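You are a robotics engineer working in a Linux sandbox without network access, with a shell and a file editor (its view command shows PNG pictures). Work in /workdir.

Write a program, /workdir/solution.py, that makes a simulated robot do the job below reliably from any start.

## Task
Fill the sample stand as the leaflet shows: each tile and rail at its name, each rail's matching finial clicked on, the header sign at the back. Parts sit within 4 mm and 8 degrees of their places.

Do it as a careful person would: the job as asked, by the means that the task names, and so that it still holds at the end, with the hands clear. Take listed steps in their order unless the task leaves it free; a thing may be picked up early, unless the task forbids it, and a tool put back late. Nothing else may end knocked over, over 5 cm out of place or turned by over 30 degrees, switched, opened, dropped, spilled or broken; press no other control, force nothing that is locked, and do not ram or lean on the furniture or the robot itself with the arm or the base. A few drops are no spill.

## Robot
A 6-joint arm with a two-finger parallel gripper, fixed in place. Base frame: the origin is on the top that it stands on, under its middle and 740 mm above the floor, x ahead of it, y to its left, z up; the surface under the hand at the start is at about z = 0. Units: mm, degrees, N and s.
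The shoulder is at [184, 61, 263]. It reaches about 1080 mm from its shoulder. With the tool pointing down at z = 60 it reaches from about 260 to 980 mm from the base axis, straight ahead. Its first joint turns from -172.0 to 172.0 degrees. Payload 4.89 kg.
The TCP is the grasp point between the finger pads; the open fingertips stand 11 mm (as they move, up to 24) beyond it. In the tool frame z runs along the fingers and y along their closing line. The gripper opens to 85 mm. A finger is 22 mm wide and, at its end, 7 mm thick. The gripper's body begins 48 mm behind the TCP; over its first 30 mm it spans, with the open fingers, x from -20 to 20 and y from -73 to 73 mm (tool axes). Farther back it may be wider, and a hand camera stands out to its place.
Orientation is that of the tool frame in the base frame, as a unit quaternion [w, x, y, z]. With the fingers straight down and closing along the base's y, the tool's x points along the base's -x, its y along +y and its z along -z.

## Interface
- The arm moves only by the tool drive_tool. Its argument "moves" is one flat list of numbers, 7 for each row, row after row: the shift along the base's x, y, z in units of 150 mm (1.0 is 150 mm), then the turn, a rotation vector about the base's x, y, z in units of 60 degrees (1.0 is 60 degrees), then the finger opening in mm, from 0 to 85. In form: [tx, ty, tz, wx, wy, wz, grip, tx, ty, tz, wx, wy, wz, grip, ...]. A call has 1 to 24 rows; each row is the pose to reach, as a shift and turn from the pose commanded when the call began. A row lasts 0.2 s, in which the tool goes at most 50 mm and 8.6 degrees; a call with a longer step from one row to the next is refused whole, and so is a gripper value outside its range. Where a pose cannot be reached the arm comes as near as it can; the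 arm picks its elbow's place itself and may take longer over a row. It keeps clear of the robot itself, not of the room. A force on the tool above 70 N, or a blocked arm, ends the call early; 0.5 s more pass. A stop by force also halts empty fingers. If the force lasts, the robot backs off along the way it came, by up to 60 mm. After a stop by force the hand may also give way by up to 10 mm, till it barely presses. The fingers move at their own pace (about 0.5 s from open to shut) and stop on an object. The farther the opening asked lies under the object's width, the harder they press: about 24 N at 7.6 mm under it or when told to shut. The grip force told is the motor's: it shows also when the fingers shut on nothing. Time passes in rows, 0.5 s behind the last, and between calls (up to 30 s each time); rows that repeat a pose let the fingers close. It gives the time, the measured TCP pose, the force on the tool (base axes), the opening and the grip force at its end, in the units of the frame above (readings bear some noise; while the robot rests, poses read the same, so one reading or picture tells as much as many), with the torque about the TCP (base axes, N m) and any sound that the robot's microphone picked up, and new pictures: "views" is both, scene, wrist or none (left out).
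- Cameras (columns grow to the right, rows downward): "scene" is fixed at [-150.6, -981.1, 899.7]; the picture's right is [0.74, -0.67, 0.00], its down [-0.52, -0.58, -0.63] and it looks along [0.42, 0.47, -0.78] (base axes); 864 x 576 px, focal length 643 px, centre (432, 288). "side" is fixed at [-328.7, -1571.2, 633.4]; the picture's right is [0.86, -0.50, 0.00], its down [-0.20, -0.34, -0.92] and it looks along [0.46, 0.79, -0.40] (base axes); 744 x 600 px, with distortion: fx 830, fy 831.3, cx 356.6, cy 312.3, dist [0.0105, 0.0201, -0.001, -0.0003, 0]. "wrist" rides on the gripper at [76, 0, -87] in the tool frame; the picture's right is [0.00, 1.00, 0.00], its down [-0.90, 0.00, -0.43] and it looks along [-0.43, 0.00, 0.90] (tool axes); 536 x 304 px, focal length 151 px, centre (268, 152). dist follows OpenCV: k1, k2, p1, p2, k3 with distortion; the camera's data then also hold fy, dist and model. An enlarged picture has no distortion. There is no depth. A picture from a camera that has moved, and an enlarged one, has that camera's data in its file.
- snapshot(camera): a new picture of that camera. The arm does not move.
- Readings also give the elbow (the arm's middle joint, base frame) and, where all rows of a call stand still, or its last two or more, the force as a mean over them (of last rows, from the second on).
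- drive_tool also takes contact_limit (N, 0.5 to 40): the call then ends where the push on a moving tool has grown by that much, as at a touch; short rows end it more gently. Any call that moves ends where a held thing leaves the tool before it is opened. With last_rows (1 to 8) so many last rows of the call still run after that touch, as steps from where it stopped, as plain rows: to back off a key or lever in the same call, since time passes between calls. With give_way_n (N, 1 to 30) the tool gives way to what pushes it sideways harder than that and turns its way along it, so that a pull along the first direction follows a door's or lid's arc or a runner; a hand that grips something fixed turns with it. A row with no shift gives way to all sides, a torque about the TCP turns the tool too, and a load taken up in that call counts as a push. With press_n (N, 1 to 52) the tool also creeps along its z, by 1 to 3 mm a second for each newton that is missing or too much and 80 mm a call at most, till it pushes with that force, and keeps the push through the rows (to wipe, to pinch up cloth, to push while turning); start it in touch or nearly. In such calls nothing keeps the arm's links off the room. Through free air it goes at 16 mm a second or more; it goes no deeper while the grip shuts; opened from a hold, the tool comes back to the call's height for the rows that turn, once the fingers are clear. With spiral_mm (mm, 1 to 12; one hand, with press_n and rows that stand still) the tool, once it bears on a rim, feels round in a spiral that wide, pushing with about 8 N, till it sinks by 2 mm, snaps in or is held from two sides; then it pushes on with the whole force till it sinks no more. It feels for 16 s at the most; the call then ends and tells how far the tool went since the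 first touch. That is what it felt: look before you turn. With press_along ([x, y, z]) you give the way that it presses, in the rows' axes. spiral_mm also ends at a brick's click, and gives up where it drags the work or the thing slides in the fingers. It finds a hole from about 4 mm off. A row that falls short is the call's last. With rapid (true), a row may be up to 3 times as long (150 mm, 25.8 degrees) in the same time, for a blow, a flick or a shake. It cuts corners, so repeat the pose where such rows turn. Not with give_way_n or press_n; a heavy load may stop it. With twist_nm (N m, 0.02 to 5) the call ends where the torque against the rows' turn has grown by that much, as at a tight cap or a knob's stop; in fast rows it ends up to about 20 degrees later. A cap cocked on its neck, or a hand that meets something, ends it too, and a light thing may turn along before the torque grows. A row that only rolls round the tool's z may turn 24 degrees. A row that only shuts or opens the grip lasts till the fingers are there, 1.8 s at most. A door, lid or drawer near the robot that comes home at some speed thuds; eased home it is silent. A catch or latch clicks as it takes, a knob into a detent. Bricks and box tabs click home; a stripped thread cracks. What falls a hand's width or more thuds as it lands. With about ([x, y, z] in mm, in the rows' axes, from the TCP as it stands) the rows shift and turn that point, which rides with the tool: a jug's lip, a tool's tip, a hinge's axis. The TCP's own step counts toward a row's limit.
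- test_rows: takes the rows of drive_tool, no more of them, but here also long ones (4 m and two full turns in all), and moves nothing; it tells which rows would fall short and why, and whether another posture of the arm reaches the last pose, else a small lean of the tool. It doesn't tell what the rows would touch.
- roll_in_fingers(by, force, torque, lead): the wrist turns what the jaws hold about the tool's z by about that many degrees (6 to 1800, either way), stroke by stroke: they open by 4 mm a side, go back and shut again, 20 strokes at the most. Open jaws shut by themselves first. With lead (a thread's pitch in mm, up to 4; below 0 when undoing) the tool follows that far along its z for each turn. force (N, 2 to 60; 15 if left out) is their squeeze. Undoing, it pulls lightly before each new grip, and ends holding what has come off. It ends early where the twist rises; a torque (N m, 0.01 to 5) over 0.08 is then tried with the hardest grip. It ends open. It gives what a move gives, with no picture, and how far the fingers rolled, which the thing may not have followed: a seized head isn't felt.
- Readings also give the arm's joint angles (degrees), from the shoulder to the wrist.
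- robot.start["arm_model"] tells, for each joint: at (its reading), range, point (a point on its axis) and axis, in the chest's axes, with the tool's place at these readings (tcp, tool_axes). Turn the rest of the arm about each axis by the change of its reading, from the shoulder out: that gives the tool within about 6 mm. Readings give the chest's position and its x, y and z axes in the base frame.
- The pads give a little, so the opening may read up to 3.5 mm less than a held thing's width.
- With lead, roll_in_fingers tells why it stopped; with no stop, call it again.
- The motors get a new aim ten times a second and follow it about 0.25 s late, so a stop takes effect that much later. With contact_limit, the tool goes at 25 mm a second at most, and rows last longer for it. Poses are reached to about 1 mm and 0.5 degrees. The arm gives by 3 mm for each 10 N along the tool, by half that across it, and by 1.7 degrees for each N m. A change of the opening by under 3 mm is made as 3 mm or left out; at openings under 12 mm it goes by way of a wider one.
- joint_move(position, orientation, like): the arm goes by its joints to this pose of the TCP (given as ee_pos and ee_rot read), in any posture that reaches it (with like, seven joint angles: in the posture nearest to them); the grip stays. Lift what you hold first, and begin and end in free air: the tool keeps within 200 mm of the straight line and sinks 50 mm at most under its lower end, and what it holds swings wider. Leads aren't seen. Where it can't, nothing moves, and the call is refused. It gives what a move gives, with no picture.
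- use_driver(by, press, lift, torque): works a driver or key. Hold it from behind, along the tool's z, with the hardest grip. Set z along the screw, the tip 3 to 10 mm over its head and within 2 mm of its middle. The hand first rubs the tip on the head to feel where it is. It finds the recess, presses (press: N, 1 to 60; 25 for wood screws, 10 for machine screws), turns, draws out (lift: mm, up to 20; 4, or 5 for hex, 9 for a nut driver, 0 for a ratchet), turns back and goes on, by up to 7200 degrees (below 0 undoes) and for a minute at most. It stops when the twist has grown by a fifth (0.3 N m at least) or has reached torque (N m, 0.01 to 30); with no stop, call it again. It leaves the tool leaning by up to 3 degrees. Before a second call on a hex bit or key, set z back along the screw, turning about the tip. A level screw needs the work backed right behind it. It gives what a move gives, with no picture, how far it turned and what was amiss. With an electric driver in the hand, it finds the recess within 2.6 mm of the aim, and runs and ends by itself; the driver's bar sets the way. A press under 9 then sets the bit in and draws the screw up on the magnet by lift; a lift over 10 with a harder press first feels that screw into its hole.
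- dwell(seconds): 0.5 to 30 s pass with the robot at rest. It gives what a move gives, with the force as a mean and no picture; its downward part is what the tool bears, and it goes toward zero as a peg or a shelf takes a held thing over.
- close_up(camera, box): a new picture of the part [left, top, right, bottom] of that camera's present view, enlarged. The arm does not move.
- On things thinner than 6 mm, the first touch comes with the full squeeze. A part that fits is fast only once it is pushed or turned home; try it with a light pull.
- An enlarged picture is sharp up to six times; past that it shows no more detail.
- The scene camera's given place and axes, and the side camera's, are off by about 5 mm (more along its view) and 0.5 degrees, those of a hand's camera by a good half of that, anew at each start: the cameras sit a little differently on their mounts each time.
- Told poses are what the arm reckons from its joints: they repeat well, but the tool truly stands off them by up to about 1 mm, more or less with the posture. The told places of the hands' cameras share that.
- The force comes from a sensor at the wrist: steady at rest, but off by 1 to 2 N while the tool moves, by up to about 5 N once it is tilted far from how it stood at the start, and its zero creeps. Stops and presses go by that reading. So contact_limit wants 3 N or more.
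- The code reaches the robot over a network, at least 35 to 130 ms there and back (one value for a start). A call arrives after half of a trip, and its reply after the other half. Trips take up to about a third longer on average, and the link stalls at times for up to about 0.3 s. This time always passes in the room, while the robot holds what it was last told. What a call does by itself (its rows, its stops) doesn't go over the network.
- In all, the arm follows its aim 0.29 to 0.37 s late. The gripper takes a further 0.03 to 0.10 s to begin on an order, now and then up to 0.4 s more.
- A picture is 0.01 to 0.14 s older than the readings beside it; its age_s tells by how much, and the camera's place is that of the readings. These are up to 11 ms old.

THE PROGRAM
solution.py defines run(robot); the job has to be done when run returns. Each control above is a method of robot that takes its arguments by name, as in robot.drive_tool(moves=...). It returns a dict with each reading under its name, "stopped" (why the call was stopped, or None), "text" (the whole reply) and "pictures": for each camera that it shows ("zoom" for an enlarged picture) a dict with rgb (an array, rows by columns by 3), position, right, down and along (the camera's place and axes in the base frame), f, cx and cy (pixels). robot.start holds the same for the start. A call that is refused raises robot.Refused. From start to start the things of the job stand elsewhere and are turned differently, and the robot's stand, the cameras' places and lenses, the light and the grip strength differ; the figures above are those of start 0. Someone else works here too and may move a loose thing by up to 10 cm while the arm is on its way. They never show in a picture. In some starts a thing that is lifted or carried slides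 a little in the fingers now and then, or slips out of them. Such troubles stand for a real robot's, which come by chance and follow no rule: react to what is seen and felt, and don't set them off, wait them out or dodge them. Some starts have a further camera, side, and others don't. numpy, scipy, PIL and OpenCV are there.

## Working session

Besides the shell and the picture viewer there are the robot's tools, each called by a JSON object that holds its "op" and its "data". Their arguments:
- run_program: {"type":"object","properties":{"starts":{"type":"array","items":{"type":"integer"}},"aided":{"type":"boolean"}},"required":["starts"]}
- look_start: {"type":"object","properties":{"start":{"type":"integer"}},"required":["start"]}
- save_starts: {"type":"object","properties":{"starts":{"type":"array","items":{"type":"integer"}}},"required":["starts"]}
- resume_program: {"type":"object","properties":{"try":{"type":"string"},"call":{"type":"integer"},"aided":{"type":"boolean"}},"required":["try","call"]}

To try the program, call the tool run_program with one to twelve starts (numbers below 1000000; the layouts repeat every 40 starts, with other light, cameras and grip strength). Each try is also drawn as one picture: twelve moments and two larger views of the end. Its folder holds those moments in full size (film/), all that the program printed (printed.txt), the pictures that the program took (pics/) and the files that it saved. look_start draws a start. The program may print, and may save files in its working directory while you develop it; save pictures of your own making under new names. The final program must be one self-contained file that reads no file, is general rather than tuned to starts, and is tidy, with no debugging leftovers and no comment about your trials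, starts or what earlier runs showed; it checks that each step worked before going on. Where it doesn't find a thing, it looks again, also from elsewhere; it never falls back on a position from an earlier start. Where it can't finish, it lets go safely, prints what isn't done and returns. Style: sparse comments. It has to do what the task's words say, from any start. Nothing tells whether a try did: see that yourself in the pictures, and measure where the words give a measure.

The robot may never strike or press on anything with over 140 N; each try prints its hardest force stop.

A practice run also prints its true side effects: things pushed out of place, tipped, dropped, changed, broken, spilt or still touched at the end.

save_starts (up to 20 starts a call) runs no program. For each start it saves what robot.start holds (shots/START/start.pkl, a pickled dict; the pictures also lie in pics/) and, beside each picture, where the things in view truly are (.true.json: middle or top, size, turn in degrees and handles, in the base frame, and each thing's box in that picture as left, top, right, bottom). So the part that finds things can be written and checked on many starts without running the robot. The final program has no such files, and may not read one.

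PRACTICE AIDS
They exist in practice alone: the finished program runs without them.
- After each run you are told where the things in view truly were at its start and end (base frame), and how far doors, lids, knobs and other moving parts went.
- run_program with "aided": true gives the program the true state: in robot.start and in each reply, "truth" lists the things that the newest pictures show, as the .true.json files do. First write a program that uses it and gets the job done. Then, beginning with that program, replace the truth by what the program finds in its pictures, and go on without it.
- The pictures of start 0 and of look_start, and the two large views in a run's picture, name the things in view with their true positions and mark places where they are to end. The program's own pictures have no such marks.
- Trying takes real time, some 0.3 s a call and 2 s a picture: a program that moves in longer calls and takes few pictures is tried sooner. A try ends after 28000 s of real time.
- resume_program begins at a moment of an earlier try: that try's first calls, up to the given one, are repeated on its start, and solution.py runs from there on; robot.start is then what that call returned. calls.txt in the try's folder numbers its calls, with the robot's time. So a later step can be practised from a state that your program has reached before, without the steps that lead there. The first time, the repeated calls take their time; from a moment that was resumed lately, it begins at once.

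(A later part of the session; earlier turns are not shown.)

```bash
cd /workdir; wc -l src/*.py dev/*.py; cat src/a_geometry.py src/b_vision.py
```

```text
   429 src/a_geometry.py
   352 src/b_vision.py
   155 src/c_arm.py
   367 src/d_bench.py
   401 src/e_job.py
    49 dev/base.py
    24 dev/base2.py
    15 dev/e1.py
    17 dev/e2.py
    29 dev/e3.py
    22 dev/e4.py
   124 dev/hooks.py
    29 dev/lib.py
    28 dev/m2.py
    90 dev/measure.py
    12 dev/odd.py
     6 dev/raw.py
     8 dev/show.py
    23 dev/t_fit.py
    17 dev/t_fit2.py
    22 dev/t_fit3.py
    18 dev/t_fit4.py
    40 dev/t_jump.py
     9 dev/t_leaf.py
    23 dev/t_leaf2.py
     7 dev/t_leaf3.py
    38 dev/t_plan.py
    31 dev/t_reach.py
    10 dev/t_scan.py
    25 dev/t_spot.py
    19 dev/util.py
  2439 total
"""Fill the sample stand: header sign, tiles, rails, then finials, in the leaflet's order.

Things are found by fitting their edges in the pictures. Poses are 4 x 4 matrices; mm, degrees, N.
"""
import contextlib
import functools
import heapq
import itertools
import operator
import re

import cv2
import numpy as np
from scipy.optimize import linear_sum_assignment
from scipy.spatial.transform import Rotation

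UP = np.array([0., 0., 1.])
first = operator.itemgetter(0)


class Trouble(Exception):
    """A step did not work."""


# ---------------------------------------------------------------- poses

def frame(place=(0, 0, 0), turn=(0, 0, 0)):
    pose = np.eye(4)
    pose[:3, :3] = Rotation.from_rotvec(turn, degrees=True).as_matrix()
    pose[:3, 3] = place
    return pose


def flat(x, y, yaw, z=0):
    return frame((x, y, z), (0, 0, yaw))


def hand(place, heading, lean=0):
    """Tool pose: fingers down, camera behind them as seen along heading, tips leaned forward."""
    return frame(place, (0, 0, heading)) @ frame(turn=(0, 180 - lean, 0))


def inv(pose):
    return np.linalg.inv(pose)


def apply(pose, points):
    return np.asarray(points, float) @ pose[:3, :3].T + pose[:3, 3]


def raised(pose, height):
    return frame((0, 0, height)) @ pose


def at_least(pose, height):
    return raised(pose, max(0, height - pose[2, 3]))


def backed(pose, distance):
    return pose @ frame((0, 0, -distance))


def turn_of(pose):
    return Rotation.from_matrix(pose[:3, :3]).as_rotvec(degrees=True)


def yaw_of(pose):
    return np.degrees(np.arctan2(pose[1, 0], pose[0, 0]))


def wrap(angle):
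    return (angle + 180) % 360 - 180


def norm(v):
    return np.linalg.norm(v, axis=-1)


def unit(v):
    return v / np.maximum(norm(v), 1e-9)[..., None]


def angle(a, b):
    return np.degrees(np.arccos(np.clip(unit(a) @ unit(b), -1, 1)))


def swing(a, b):
    """The least turn that takes direction a to direction b."""
    return unit(np.cross(a, b)) * angle(a, b)


def blend(a, b, share):
    pose = frame(turn=share * turn_of(b @ inv(a))) @ a
    pose[:3, 3] = a[:3, 3] + share * (b - a)[:3, 3]
    return pose


def subdivide(path, step, turn):
    """The path after its first pose, in pieces of at most step mm and turn degrees."""
    poses = []
    for a, b in zip(path, path[1:]):
        count = int(max(norm((b - a)[:3, 3]) / step, norm(turn_of(b @ inv(a))) / turn)) + 1
        poses += [blend(a, b, (i + 1) / count) for i in range(count)]
    return poses


def grid(*axes):
    return np.stack(np.meshgrid(*axes, indexing='ij'), -1).reshape(-1, len(axes)).astype(float)


# ---------------------------------------------------------------- shapes

def line(a, b, step=5.):
    """Edge samples: rows of point and tangent."""
    a, b = np.array(a, float), np.array(b, float)
    count = max(3, int(norm(b - a) / step))
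    share = (np.arange(count)[:, None] + 1) / (count + 1)
    return np.hstack([a + share * (b - a), np.tile(unit(b - a), (count, 1))])


def rectangle(x0, x1, y0, y1, z, step=5.):
    corners = [(x0, y0, z), (x1, y0, z), (x1, y1, z), (x0, y1, z)]
    return np.vstack([line(corners[i - 1], corners[i], step) for i in range(4)])


def circle(centre, radius, count=24, axis=UP):
    a = unit(np.cross(axis, [1, 0, 0] if abs(axis[0]) < .8 else [0, 1, 0]))
    b = np.cross(axis, a)
    t = np.linspace(0, 2 * np.pi, count, endpoint=False)[:, None]
    return np.hstack([centre + radius * (np.cos(t) * a + np.sin(t) * b), np.cos(t) * b - np.sin(t) * a])


def box(x0, x1, y0, y1, z0, z1, rounding=0):
    """A solid: middle, half sizes, and a radius that is added all round."""
    return [(x0 + x1) / 2, (y0 + y1) / 2, (z0 + z1) / 2,
            abs(x1 - x0) / 2, abs(y1 - y0) / 2, abs(z1 - z0) / 2, rounding]


def entry(starts, rays, solids):
    """How many times its length each ray goes before it meets the solids; infinite where it misses them."""
    half = solids[:, 3:6] + .85 * solids[:, 6:] - .3
    rays = np.where(abs(rays) < 1e-6, 1e-6, rays)[:, None]
    offset = solids[:, :3] - starts[..., None, :]
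    a, b = (offset - half) / rays, (offset + half) / rays
    enter, leave = np.minimum(a, b).max(2), np.maximum(a, b).min(2)
    return np.where(leave > np.maximum(enter, 0), enter, np.inf).min(1)


def shaded(points, eye, solids):
    """Which points the solids hide from the eye."""
    return entry(points, eye - points, solids) < 1


def gap(points, solids):
    """Each point's distance from the solids; below 0 inside."""
    out = abs(points[:, None] - solids[:, :3]) - solids[:, 3:6]
    return (norm(np.maximum(out, 0)) + np.minimum(out.max(2), 0) - solids[:, 6]).min(1)


def bounds(solids):
    half = solids[:, 3:6] + solids[:, 6:]
    return (solids[:, :3] - half).min(0), (solids[:, :3] + half).max(0)


def patch(colour, xs, ys, z):
    points = grid(xs, ys, [z])
    return np.hstack([points, np.tile(colour, (len(points), 1))])


WOOD, PAPER, TABLE = (200, 150, 80), (205, 200, 190), (140, 140, 135)
FOAM, FELT, SHADE, SLATE = (82, 80, 88), (55, 80, 60), (120, 115, 105), (30, 36, 45)


def table_round(x, y):
    xs, ys = np.linspace(-x, x, 8), np.linspace(-y, y, 6)
    return [patch(TABLE, xs, [-y - 16, y + 16], 0), patch(TABLE, [-x - 14, x + 14], ys, 0)]


class Block:
    """Boxes with fixed edges, and coloured patches to spot them by."""

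    def __init__(self, solids, lines=(), patches=()):
        self.solids = np.array(solids, float)
        self.lines = np.vstack(lines) if lines else np.zeros((0, 6))
        self.patches = np.vstack(patches) if patches else None
        self.middle, self.hull = np.zeros(3), self.lines[:, :3]

    def edges(self, eye):
        return self.lines[~shaded(self.lines[:, :3], eye, self.solids)]


class Plate:
    """A tile or the sign: x across, y through, z up from the middle of its foot; the top corners are round."""

    def __init__(self, width, thickness, height, corner, bevel):
        self.width, self.thickness, self.height, self.bevel = width, thickness, height, bevel
        self.middle = np.array([0, 0, height / 2])
        self.solids = np.array([box(-width / 2, width / 2, -thickness / 2, thickness / 2, 0, height)])
        self.core = grid(np.linspace(-.4, .4, 6) * width, [0], np.linspace(.1, .9, 7) * height)
        self.hull = self.middle + grid(np.linspace(-.5, .5, width // 14 + 2) * width, [-thickness / 2, thickness / 2],
                                       np.linspace(-.5, .5, 6) * height)
        self.corners = [(self.middle + [x * (width / 2 - r), 0, z * (height / 2 - r)], r)
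                        for x, z, r in ((1, 1, corner), (-1, 1, corner), (-1, -1, bevel), (1, -1, bevel))]
        rim = []
        for i, (centre, r) in enumerate(self.corners):
            for t in np.radians(90 * i + np.array([15, 45, 75, 90])):
                out = np.array([np.cos(t), 0, np.sin(t)])
                rim.append([*centre + (r - bevel) * out, *out])
            following, next_r = self.corners[(i + 1) % 4]
            rim += [[*p[:3], *out] for p in line(rim[-1][:3], following + (next_r - bevel) * out, 3.5)]
        self.rim, self.out = np.hsplit(np.array(rim), 2)

    def edges(self, eye):
        """The outline: where the line of sight grazes the rounded borders of the two faces."""
        found = []
        across = np.array([0., 1., 0.])
        reach = (self.thickness / 2 - self.bevel) * across
        for side in (-1, 1):
            spine = self.rim + side * reach
            sight = eye - spine
            wall, face = (sight * self.out).sum(1), side * sight[:, 1]
            grazed = (wall > self.bevel) != (face > self.bevel)
            bulge = unit(abs(face)[:, None] * self.out + side * abs(wall)[:, None] * across)
            found.append(np.hstack([spine + self.bevel * bulge, np.cross(self.out, across)])[grazed])
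        for (centre, r), sign in itertools.product(self.corners, (-1, 1)):
            sight = (eye - centre)[[0, 2]]
            t = np.arctan2(sight[1], sight[0]) + sign * np.arccos(min(1, r / norm(sight)))
            out = np.array([np.cos(t), 0, np.sin(t)])
            if (out * (centre - self.middle) >= 0).all():
                found.append(line(centre + r * out - reach, centre + r * out + reach, .7))
        return np.vstack(found)


class Turned:
    """A rail or finial: drums (radius, from z, to z) and perhaps a ball (radius, z) on one axis."""

    def __init__(self, drums, ball, solids):
        self.drums, self.ball, self.solids = drums, ball, np.array(solids, float)
        self.width = self.thickness = 2 * (ball or drums[0])[0]
        self.height = 2 * ball[1] if ball else drums[0][2]
        self.middle = np.array([0, 0, self.height / 2])
        rings = [(r, z) for r, z0, z1 in drums for z in np.linspace(z0, z1, int(z1 - z0) // 16 + 2)]
        if ball:
            rings += [(ball[0] * np.cos(t), ball[1] + ball[0] * np.sin(t)) for t in np.linspace(-1.5, 1.5, 7)]
        self.hull = np.vstack([circle((0, 0, z), r, 8)[:, :3] for r, z in rings])
        self.core = self.middle + (grid(*[np.linspace(-6, 6, 4)] * 3) if ball else
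                                   grid([-4, 4], [-4, 4], np.linspace(-35, 35, 10)))

    def inside(self, points):
        radius, z = norm(points[..., :2]), points[..., 2]
        within = norm(points - self.middle) < self.ball[0] - .15 if self.ball else np.zeros(z.shape, bool)
        for r, z0, z1 in self.drums:
            within |= (radius < r - .15) & (z > z0 + .15) & (z < z1 - .15)
        return within

    def edges(self, eye):
        found = []
        for r, z0, z1 in self.drums:
            found += [circle((0, 0, z), r, int(8 + 2 * r)) for z in (z0, z1)]
            if z1 - z0 > 5 and norm(eye[:2]) > r:
                for sign in (-1, 1):
                    t = np.arctan2(eye[1], eye[0]) + sign * np.arccos(r / norm(eye[:2]))
                    x, y = r * np.cos(t), r * np.sin(t)
                    found.append(line((x, y, z0), (x, y, z1), 3))
        if self.ball:
            r, sight = self.ball[0], eye - self.middle
            sine = r / norm(sight)
            found.append(circle(self.middle + unit(sight) * r * sine, r * np.sqrt(1 - sine ** 2), 48, unit(sight)))
        found = np.vstack(found)
        steps = np.array([0, 1, 2, 3.5, 5, 7, 10, 13, 17, 21, 26])[:, None, None]
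        return found[~self.inside(found[:, :3] + steps * unit(eye - found[:, :3])).any(0)]


TILE = Plate(54, 8, 72, 8, 1.1)
SIGN = Plate(180, 5, 75, 8, .8)
RAIL = Turned([(10, 0, 80), (4, 80, 89.3)], None,
              [box(0, 0, 0, 0, 10, 70, 10), box(-8, 8, -8, 8, 0, 80), box(0, 0, 0, 0, 80, 86, 4)])
BALL = Turned([], (13.5, 18.5), [box(0, 0, 0, 0, 18.5, 18.5, 13.5)])
FINIAL = Turned([(12, .3, 3.6)], (13.5, 18.5), [box(0, 0, 0, 0, 18.5, 18.5, 13.5), box(-9, 9, -9, 9, 2, 2, 2)])

# Sockets: where a part's foot rests, in its holder's frame (x along, y to the back), and their depth.
SIGN_SEAT = (-55, 60, 74)
TILE_SEATS = [(x, y, z) for y, z in ((4, 34), (-51, 10)) for x in (15, -55, -125)]
RAIL_SEATS = [(115, y, 10) for y in (54, 0, -54)]
SIGN_BERTH = (0, 100, 11)
TILE_BERTHS = [(x, y, 11) for x in (-48, 48) for y in (-75, -15, 45)]
RAIL_BERTHS = [(x, 50, 11) for x in (-55, 0, 55)]
FINIAL_SEAT = (0, 0, 80)
DEPTH = {SIGN: 16, TILE: 16, RAIL: 24, FINIAL: 10}
SPINS = {SIGN: [0, 180], TILE: [0, 180], RAIL: range(0, 360, 15), FINIAL: range(0, 360, 15)}

# In the order of the leaflet's steps, which is also that of the seats.
ENAMELS = {'yellow': (200, 150, 25), 'black': (28, 28, 30), 'green': (45, 95, 60),
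           'cream': (205, 190, 150), 'red': (150, 35, 35), 'blue': (50, 75, 125)}
METALS = {'nickel': (130, 128, 122), 'copper': (150, 75, 45), 'brass': (150, 115, 35)}

STAND = Block(
    [box(-165, 55, -85, -30, 0, 26), box(-165, 55, -30, 25, 0, 50),
     box(-165, 55, 25, 85, 0, 90), box(55, 165, -85, 85, 0, 34)],
    [line((-165, -85, 26), (55, -85, 26), 8), line((-165, -85, 26), (-165, -30, 26)),
     line((-165, -30, 50), (55, -30, 50), 8), line((-165, -30, 50), (-165, 25, 50)),
     line((55, -30, 50), (55, 25, 50)), rectangle(-165, 55, 25, 85, 90, 8),
     line((55, -85, 34), (165, -85, 34)), line((165, -85, 34), (165, 85, 34)),
     line((55, 85, 34), (165, 85, 34)), rectangle(-145.6, 35.6, 56.9, 63.1, 90)]
    + [rectangle(x - 27.6, x + 27.6, y - 4.6, y + 4.6, z + 16) for x, y, z in TILE_SEATS]
    + [circle((x, y, 34), 10.4) for x, y, _ in RAIL_SEATS],
    [patch(WOOD, np.linspace(-155, 45, 7), [36, 76], 90), patch(WOOD, [136, 156], np.linspace(-75, 75, 6), 34),
     patch(WOOD, [75, 100], [-76, -27, 27], 34), patch(PAPER, np.linspace(-150, 40, 8), [-72], 26),
     patch(PAPER, np.linspace(-150, 40, 8), [-17], 50), patch(WOOD, np.linspace(-150, 40, 5), [-38], 26)]
    + table_round(165, 85))

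TILE_BOARD = Block(
    [box(-110, 110, -130, 130, 0, 9), box(-100, 100, -100, 120, 0, 27)],
    [rectangle(-110, 110, -130, 130, 8.8, 8), rectangle(-100, 100, -100, 120, 27, 8)],
    [patch(FOAM, [-92, 0, 92], np.linspace(-90, 110, 7), 27), patch(FOAM, [-48, 48], [-92, -45, 15, 75], 27),
     patch(FELT, np.linspace(-95, 95, 12), [-116], 9)] + table_round(110, 130))

RAIL_BOARD = Block(
    [box(-95, 95, -95, 95, 0, 9), box(-85, 85, 20, 80, 0, 29)],
    [rectangle(-95, 95, -95, 95, 8.8, 7), rectangle(-85, 85, 20, 80, 29)]
    + [circle((x, y, 29), 11, 16) for x, y, _ in RAIL_BERTHS],
    [patch(FELT, np.linspace(-80, 80, 6), [-80, -50, -20, 5], 9),
     patch(FOAM, [-77, -28, 28, 77], [29, 50, 71], 29)] + table_round(95, 95))

HOLDERS = STAND, TILE_BOARD, RAIL_BOARD

# The leaflet's frame lies under the middle of its lower edge; the sheet leans back. Behind it is out of bounds.
SHEET = frame((0, 0, 5.5), (60, 0, 0))
SHEET_CORNERS = apply(SHEET, [(-210, 0, 0), (210, 0, 0), (210, 300, 0), (-210, 300, 0)])
LEAFLET = Block(
    [box(-210, 210, .57 * z + 7, 193, 0, z + 15) for z in range(0, 265, 15)] + [box(-600, 600, 200, 260, 0, 900)],
    [line(SHEET_CORNERS[i - 1], SHEET_CORNERS[i], 10) for i in range(4)],
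    [np.hstack([apply(SHEET, p[:, :3]), p[:, 3:]]) for p in (
        patch(PAPER, np.linspace(-195, 195, 9), [15, 140, 288], 0), patch(PAPER, [-198, 198], [50, 100, 190, 240], 0),
        patch(SHADE, np.linspace(-195, 195, 9), [-18, 318], 0), patch(SHADE, [-228, 228], np.linspace(20, 280, 7), 0))])

SHOULDER = np.array([60., 0., 263.])
ROBOT = Block([box(-110, 160, -205, 140, 62, 102), box(60, 60, 0, 0, 160, 280, 70),
< truncated lines 372-543 >
...np.argmax(peaks * np.exp(-.5 * (offsets[1:-1] / width[:, None]) ** 2), 1)
        rows = np.arange(len(best))
        a, b, c = left[rows, best], middle[rows, best], right[rows, best]
        shift = np.clip((a - c) / np.minimum(a - 2 * b + c, -1e-6) / 4, -.25, .25)
        return offsets[1:-1][best] + shift, peaks[rows, best]

    def hits(self):
        tolerance = np.maximum(.7, .3 * self.scale)
        offset, strength = self.nearest(1.5 * tolerance)
        return (abs(offset) < tolerance) & (strength > .25)


def hits(thing, views, others=()):
    """Which of the thing's expected edges the pictures show."""
    others = [other for other in others if other is not thing]
    traces = [Trace(thing.shape, thing.pose, view, others) for view in views]
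    return np.concatenate([trace.hits() for trace in traces if len(trace.points)] + [np.zeros(0, bool)])


def support(thing, views, others=()):
    shown = hits(thing, views, others)
    return shown.sum() / (len(shown) + 4)


def coverage(block, view, others):
    """Like support, but low where little of the block is in view."""
    shown = hits(block, [view], others)
    return shown.sum() / max(len(shown), .4 * len(block.shape.lines))


def best_jump(traces, jacobians, spread, random):
    """The change of pose, within about twice spread, that lays most edges on contrast."""
    jacobian = np.vstack(jacobians) * spread
    reach = int(min(3 * norm(jacobian).max() + 4, 70))
    strength = np.vstack([trace.contrast(reach)[1] for trace in traces]).astype(np.float32)
    strength -= cv2.blur(strength, (25, 1))
    rows = np.arange(len(strength))[::1 + len(strength) // 400]
    best, typical = np.zeros(len(spread)), np.median(norm(jacobian))
    slides = np.kron(np.eye(len(spread))[spread > 1e-3], np.linspace(-3, 3, 81)[:, None])
    for size in (1, .5, .25, .12, .06):
        soft = cv2.GaussianBlur(strength, (0, 0), max(.5, .4 * size * typical), sigmaY=.01)
        for steps in (size * random.normal(size=(1200, len(spread))), slides):
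            trials = np.vstack([best, best + steps])
            cells = np.clip(np.rint(2 * (trials @ jacobian[rows].T + reach)), 0, 4 * reach).astype(int)
            best = trials[np.argmax(soft[rows, cells].mean(1) - .002 * (trials ** 2).sum(1))]
    return best * spread


def fit(thing, views, spread, others=(), axes=None, mount_spread=None, jumps=1):
    """Move the thing's pose onto the pictures' edges, and return its support.

    spread is the doubt in mm and degrees about axes (default: its own axes at its middle).
    With mount_spread the camera's mount is calibrated along with it.
    """
    others = [other for other in others if other is not thing]
    axes = thing.pose @ frame(thing.shape.middle) if axes is None else axes
    mount = views[0].mount
    first_pose, first_mount = thing.pose, mount.pose
    spread = np.maximum(np.r_[spread, np.zeros(6) if mount_spread is None else mount_spread], 1e-4)
    change, random = np.zeros(12), np.random.default_rng(0)
    for width in [None] * jumps + [3, 2, 1.4, 1, 1]:
        members = [thing] + [other for other in others if other.holder is thing and width is None]
        traces = [Trace(member.shape, member.pose, view, [other for other in others + [thing] if other is not member])
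                  for member in members for view in views]
        traces = [trace for trace in traces if len(trace.points)]
        if sum(len(trace.points) for trace in traces) < 12:
            return 0.
        jacobians = [np.hstack([t.jacobian(axes @ frame(change[:3])), -t.jacobian(t.view.pose)]) for t in traces]
        if width is None:
            change += best_jump(traces, jacobians, spread / (3 if change.any() else 1), random)
        else:
            normal, pull = np.diag(spread ** -2), -change / spread ** 2
            for trace, jacobian in zip(traces, jacobians):
                noise = np.hypot(.35, .12 * trace.scale)
                offset, strength = trace.nearest(2 * width * noise)
                weight = strength / (2 * noise) ** 2 / (1 + (offset / (width * noise)) ** 2) ** 1.5
                normal += jacobian.T @ (weight[:, None] * jacobian)
                pull += jacobian.T @ (weight * offset)
            change += np.linalg.solve(normal, pull)
        thing.pose = axes @ frame(change[:3], change[3:6]) @ inv(axes) @ first_pose
        if mount_spread is not None:
            mount.pose = first_mount @ frame(change[6:9], change[9:])
    return support(thing, views, others)


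def tones(rgb):
    """Brightness and two hues, on a log scale so that a colour cast only shifts them."""
    r, g, b = np.moveaxis(np.log(np.asarray(rgb, np.float32) + 8), -1, 0)
    return np.stack([(r + g + b) / 5, 2 * (r - g), 1.5 * (g - b)], -1)


def likeness(shape, places, view, blur):
    """How well the view's colours correlate with the shape's patches at each place (x, y, yaw)."""
    scale = view.f / norm(view.eye - [*places[:, :2].mean(0), 0])
    image = cv2.GaussianBlur(tones(view.rgb), (0, 0), max(.5, blur * scale))
    wanted = tones(shape.patches[:, 3:])
    wanted -= wanted.mean(0)
    scores = np.zeros(len(places))
    for yaw in np.unique(places[:, 2]):
        rows = np.flatnonzero(places[:, 2] == yaw)
        points = apply(flat(0, 0, yaw), shape.patches[:, :3]) + places[rows, None] * [1, 1, 0]
        pixels = view.project(points)
        seen = view.within(pixels)[..., None]
        found = view.sample(pixels, image)
        found = (found - (found * seen).sum(1, keepdims=True) / (seen.sum(1, keepdims=True) + 1e-6)) * seen
        energy = (found ** 2).sum((1, 2)) + .02 * len(wanted)
        scores[rows] = (found * wanted).sum((1, 2)) / np.sqrt(energy * (wanted ** 2).sum())
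    return scores


def peaks(places, scores, count, apart):
    """The best places that differ by more than apart in some coordinate."""
    found, scores = [], scores.copy()
    while len(found) < count and scores.max(initial=-9) > -9:
        best = np.argmax(scores)
        found.append((places[best], scores[best]))
        offset = places - places[best]
        offset[:, 2] = wrap(offset[:, 2])
        scores[(abs(offset) <= apart).all(1)] = -9
    return found


def spot(shape, views, centre, radius, count, others=()):
    """The likeliest poses of a block within radius of centre, where none of the others stands."""
    def score(places, blur):
        return sum(np.maximum(likeness(shape, places, view, blur), 0) ** 2 for view in views)

    steps = np.arange(-radius, radius + 1, 16)
    spots = grid(centre[0] + steps, centre[1] + steps, [5])
    spots = spots[norm(spots[:, :2] - centre[:2]) <= radius]
    for other in others:
        spots = spots[gap(apply(inv(other.pose), spots), other.shape.solids) > (15 if shape is LEAFLET else 65)]
    places = np.vstack([spots * [1, 1, 0] + [0, 0, yaw] for yaw in range(0, 360, 10)])
    found = []
    for place, _ in peaks(places, score(places, 6), count + 2, (50, 50, 30)):
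        near = place + grid(np.arange(-20, 21, 4), np.arange(-20, 21, 4), np.arange(-10, 11, 2))
        scores = score(near, 3)
        found.append((scores.max(), flat(*near[np.argmax(scores)])))
    return [pose for _, pose in sorted(found, key=first, reverse=True)[:count]]


def roundness(view, centres, radius):
    """How much the view looks like a metal ball at each centre: an outline, calm around it, a glint within."""
    sight = unit(centres - view.eye)
    a = unit(np.cross(sight, view.pose[:3, 1]))
    middle = view.project(centres)
    u, v = (view.project(centres + radius * axis) - middle for axis in (a, np.cross(sight, a)))
    t = np.linspace(0, 2 * np.pi, 20, endpoint=False)[:, None]
    spokes = np.cos(t) * u[:, None] + np.sin(t) * v[:, None]
    inner, outer, far = (view.sample(middle[:, None] + k * spokes) for k in (.8, 1.15, 1.5))

    def contrast(p, q, half=.12):
        step = norm(p - q) / ((p + q).mean(-1) / 2 + 30)
        return step / (step + half)

    size = int(np.median(norm(u))) | 1
    around = cv2.dilate(cv2.erode(view.rgb, np.ones((size, 1))), np.ones((size, 1)))
    around = np.maximum(around, cv2.dilate(cv2.erode(view.rgb, np.ones((1, size))), np.ones((1, size))))
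    glint = cv2.dilate(contrast(view.rgb, around, .8), np.ones((size, size)))
    return (contrast(inner, outer) - contrast(outer, far)).mean(1) + .4 * view.sample(middle, cv2.merge([glint] * 3))[:, 0]


def ball_guesses(views, centre, half, things):
    """Poses round the centre at which the views show something like a finial; the likeliest first."""
    steps = np.arange(-half, half, 2.5)
    holders = [thing for thing in things if thing.shape in HOLDERS]
    points = relief(centre[:2] + grid(steps, steps), holders, 13) + 3 * UP
    points = points[gaps(points, things) > 8]
    seen = [view.sees(points, things) for view in views]
    scores = sum(roundness(view, points, 13.5) * mask for view, mask in zip(views, seen)) / (sum(seen) + .3)
    found = []
    for point, score in peaks(points, scores, 12, 16):
        ball = Thing('ball', BALL, frame(point - BALL.middle))
        found.append((score + fit(ball, views, [1.5, 1.5, 3, 0, 0, 0], things), ball.pose))
    return sorted(found, key=first, reverse=True)


def evidence(view, tone, things, earlier):
    """A half-size map of the odds that the view shows something new of this tone: sharp, blurred, and up to what depth.

    What is new differs both from the usual tone of the surface behind it and from the earlier views of that spot.
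    """
    columns, rows = view.size // 2
    pixels = 2 * grid(range(rows), range(columns))[:, ::-1]
    rays = unit(np.c_[(pixels - view.centre) / view.f, np.ones(len(pixels))]) @ view.pose[:3, :3].T
    depths = [entry(apply(back, view.eye), rays @ back[:3, :3].T, solids) for back, solids in view.obstacles(things)]
    depths = np.array(depths + [view.eye[2] / np.maximum(-rays[:, 2], .1)])
    plain = np.array([False] + [thing.shape in HOLDERS for thing in things] + [True])[depths.argmin(0)]
    points = (view.eye + rays * (depths.min(0)[:, None] - 1))[plain]
    found, novelty = tones(view.sample(pixels[plain])), np.zeros(len(points))
    levels = np.rint(points[:, 2] / 4)
    for level in np.unique(levels):
        novelty[levels == level] = off_colour(found[levels == level], np.median(found[levels == level], 0))
    for old, old_things in earlier:
        seen = old.sees(points, old_things)
        novelty[seen] = np.minimum(novelty[seen], off_colour(found[seen], tones(old.sample(old.project(points[seen])))))
    odds = np.zeros(len(pixels))
    odds[plain] = np.clip(np.log((novelty ** 2 + .05 ** 2) / (off_colour(found, tone) ** 2 / 3 + .12 ** 2)), -1, 1)
    odds, depth = (layer.reshape(rows, columns).astype(np.float32) for layer in (odds, depths.min(0)))
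    return cv2.merge([odds, cv2.GaussianBlur(odds, (0, 0), 2 * view.f / np.median(depth)), depth])


class Search:
    """Random trials for the pose of a tile, rail or sign that lies anyhow."""

    def __init__(self, part, views, things, earlier):
        self.shape, self.views, self.things = part.shape, views, [thing for thing in things if thing is not part]
        self.maps = [evidence(view, part.tone, self.things, earlier) for view in views]
        across, along = (np.arange(-.5 + .5 / count, .5, 1 / count) * size for size in (part.shape.width, part.shape.height)
                         for count in [min(4 + size // 16, 10)])
        self.probes = grid(across, [0], along)

    def odds(self, index, points, layer):
        view = self.views[index]
        pixels = view.project(points)
        values = view.sample(pixels / 2, self.maps[index])
        return values[..., layer] * view.within(pixels) * (norm(points - view.eye) < values[..., 2] + 2)

    def score(self, places, turns, layer=0):
        """The odds within each trial's outline, summed over its area, with its whole face as the unit."""
        total = 0
        for index, view in enumerate(self.views):
            axes, sight = turns.transpose(0, 2, 1).copy(), unit(view.eye - places)
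            if self.shape is RAIL:
                axes[:, 0] = unit(np.cross(axes[:, 2], sight))
                axes[:, 1] = np.cross(axes[:, 2], axes[:, 0])
            sides = self.shape.thickness / np.array([np.inf, self.shape.thickness, self.shape.height])
            area = abs((axes * sight[:, None]).sum(2)) @ sides
            total += (area + .08) * self.odds(index, places[:, None] + self.probes @ axes, layer).mean(1)
        return total / len(self.views)

    def merit(self, pose):
        return self.score(apply(pose, [self.shape.middle]), pose[None, :3, :3])[0]

    def guesses(self, centre, half):
        """The likeliest poses round the centre, each with its merit."""
        random, size = np.random.default_rng(0), 12000
        points = random.uniform([-half, -half, 0], [half, half, 150], (30 * size, 3)) + centre * [1, 1, 0]
        odds = np.exp(2.5 * sum(self.odds(index, points, 1) for index in range(len(self.views))) - points[:, 2] / 80)
        odds *= gaps(points, self.things) > 0
        places = random.choice(points, size, p=odds / odds.sum())
        tilts = random.uniform(-90, 180, size).clip(0, 90)
        angles = np.c_[random.uniform(0, 360, size), tilts, random.uniform(0, 360, size)]
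        turns = Rotation.from_euler('ZXY', angles, degrees=True).as_matrix()
        scores = self.score(places, turns, 1)
        for keep, spread in ((400, 12), (200, 9), (100, 7), (60, 5), (40, 4), (24, 3), (16, 2), (12, 1)):
            best = np.repeat(np.argsort(-scores)[:keep], size // keep)
            noise = random.normal(size=(len(best), 6)) * spread * (random.random((len(best), 6)) < .6)
            places = places[best] + noise[:, :3]
            turns = Rotation.from_rotvec(noise[:, 3:] * 2, degrees=True).as_matrix() @ turns[best]
            scores = self.score(places, turns, int(spread > 4))
            best = scores.reshape(keep, -1).argmax(1) + np.arange(keep) * (size // keep)
            places, turns, scores = places[best], turns[best], scores[best]
        found = []
        for place, turn in zip(places, turns):
            trial = Thing('trial', self.shape, frame(place, turn_of(turn)) @ frame(-self.shape.middle))
            shown = fit(trial, self.views, [2, 2, 2, 3, 3, 3], self.things, jumps=2)
            found.append((shown + self.merit(trial.pose), trial.pose))
        return sorted(found, key=first, reverse=True)


def off_colour(found, wanted):
    return norm((found - wanted) * [.5, 1, 1])


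def colour(thing, views, others):
    """The tones that the views show inside the thing's outline."""
    points = apply(thing.pose, thing.shape.core)
    others = [other for other in others if other is not thing]
    found = np.vstack([tones(view.sample(view.project(points))) for view in views])
    seen = np.concatenate([view.sees(points, others) for view in views])
    return np.median(found[seen] if seen.sum() > 4 else found, 0)
```

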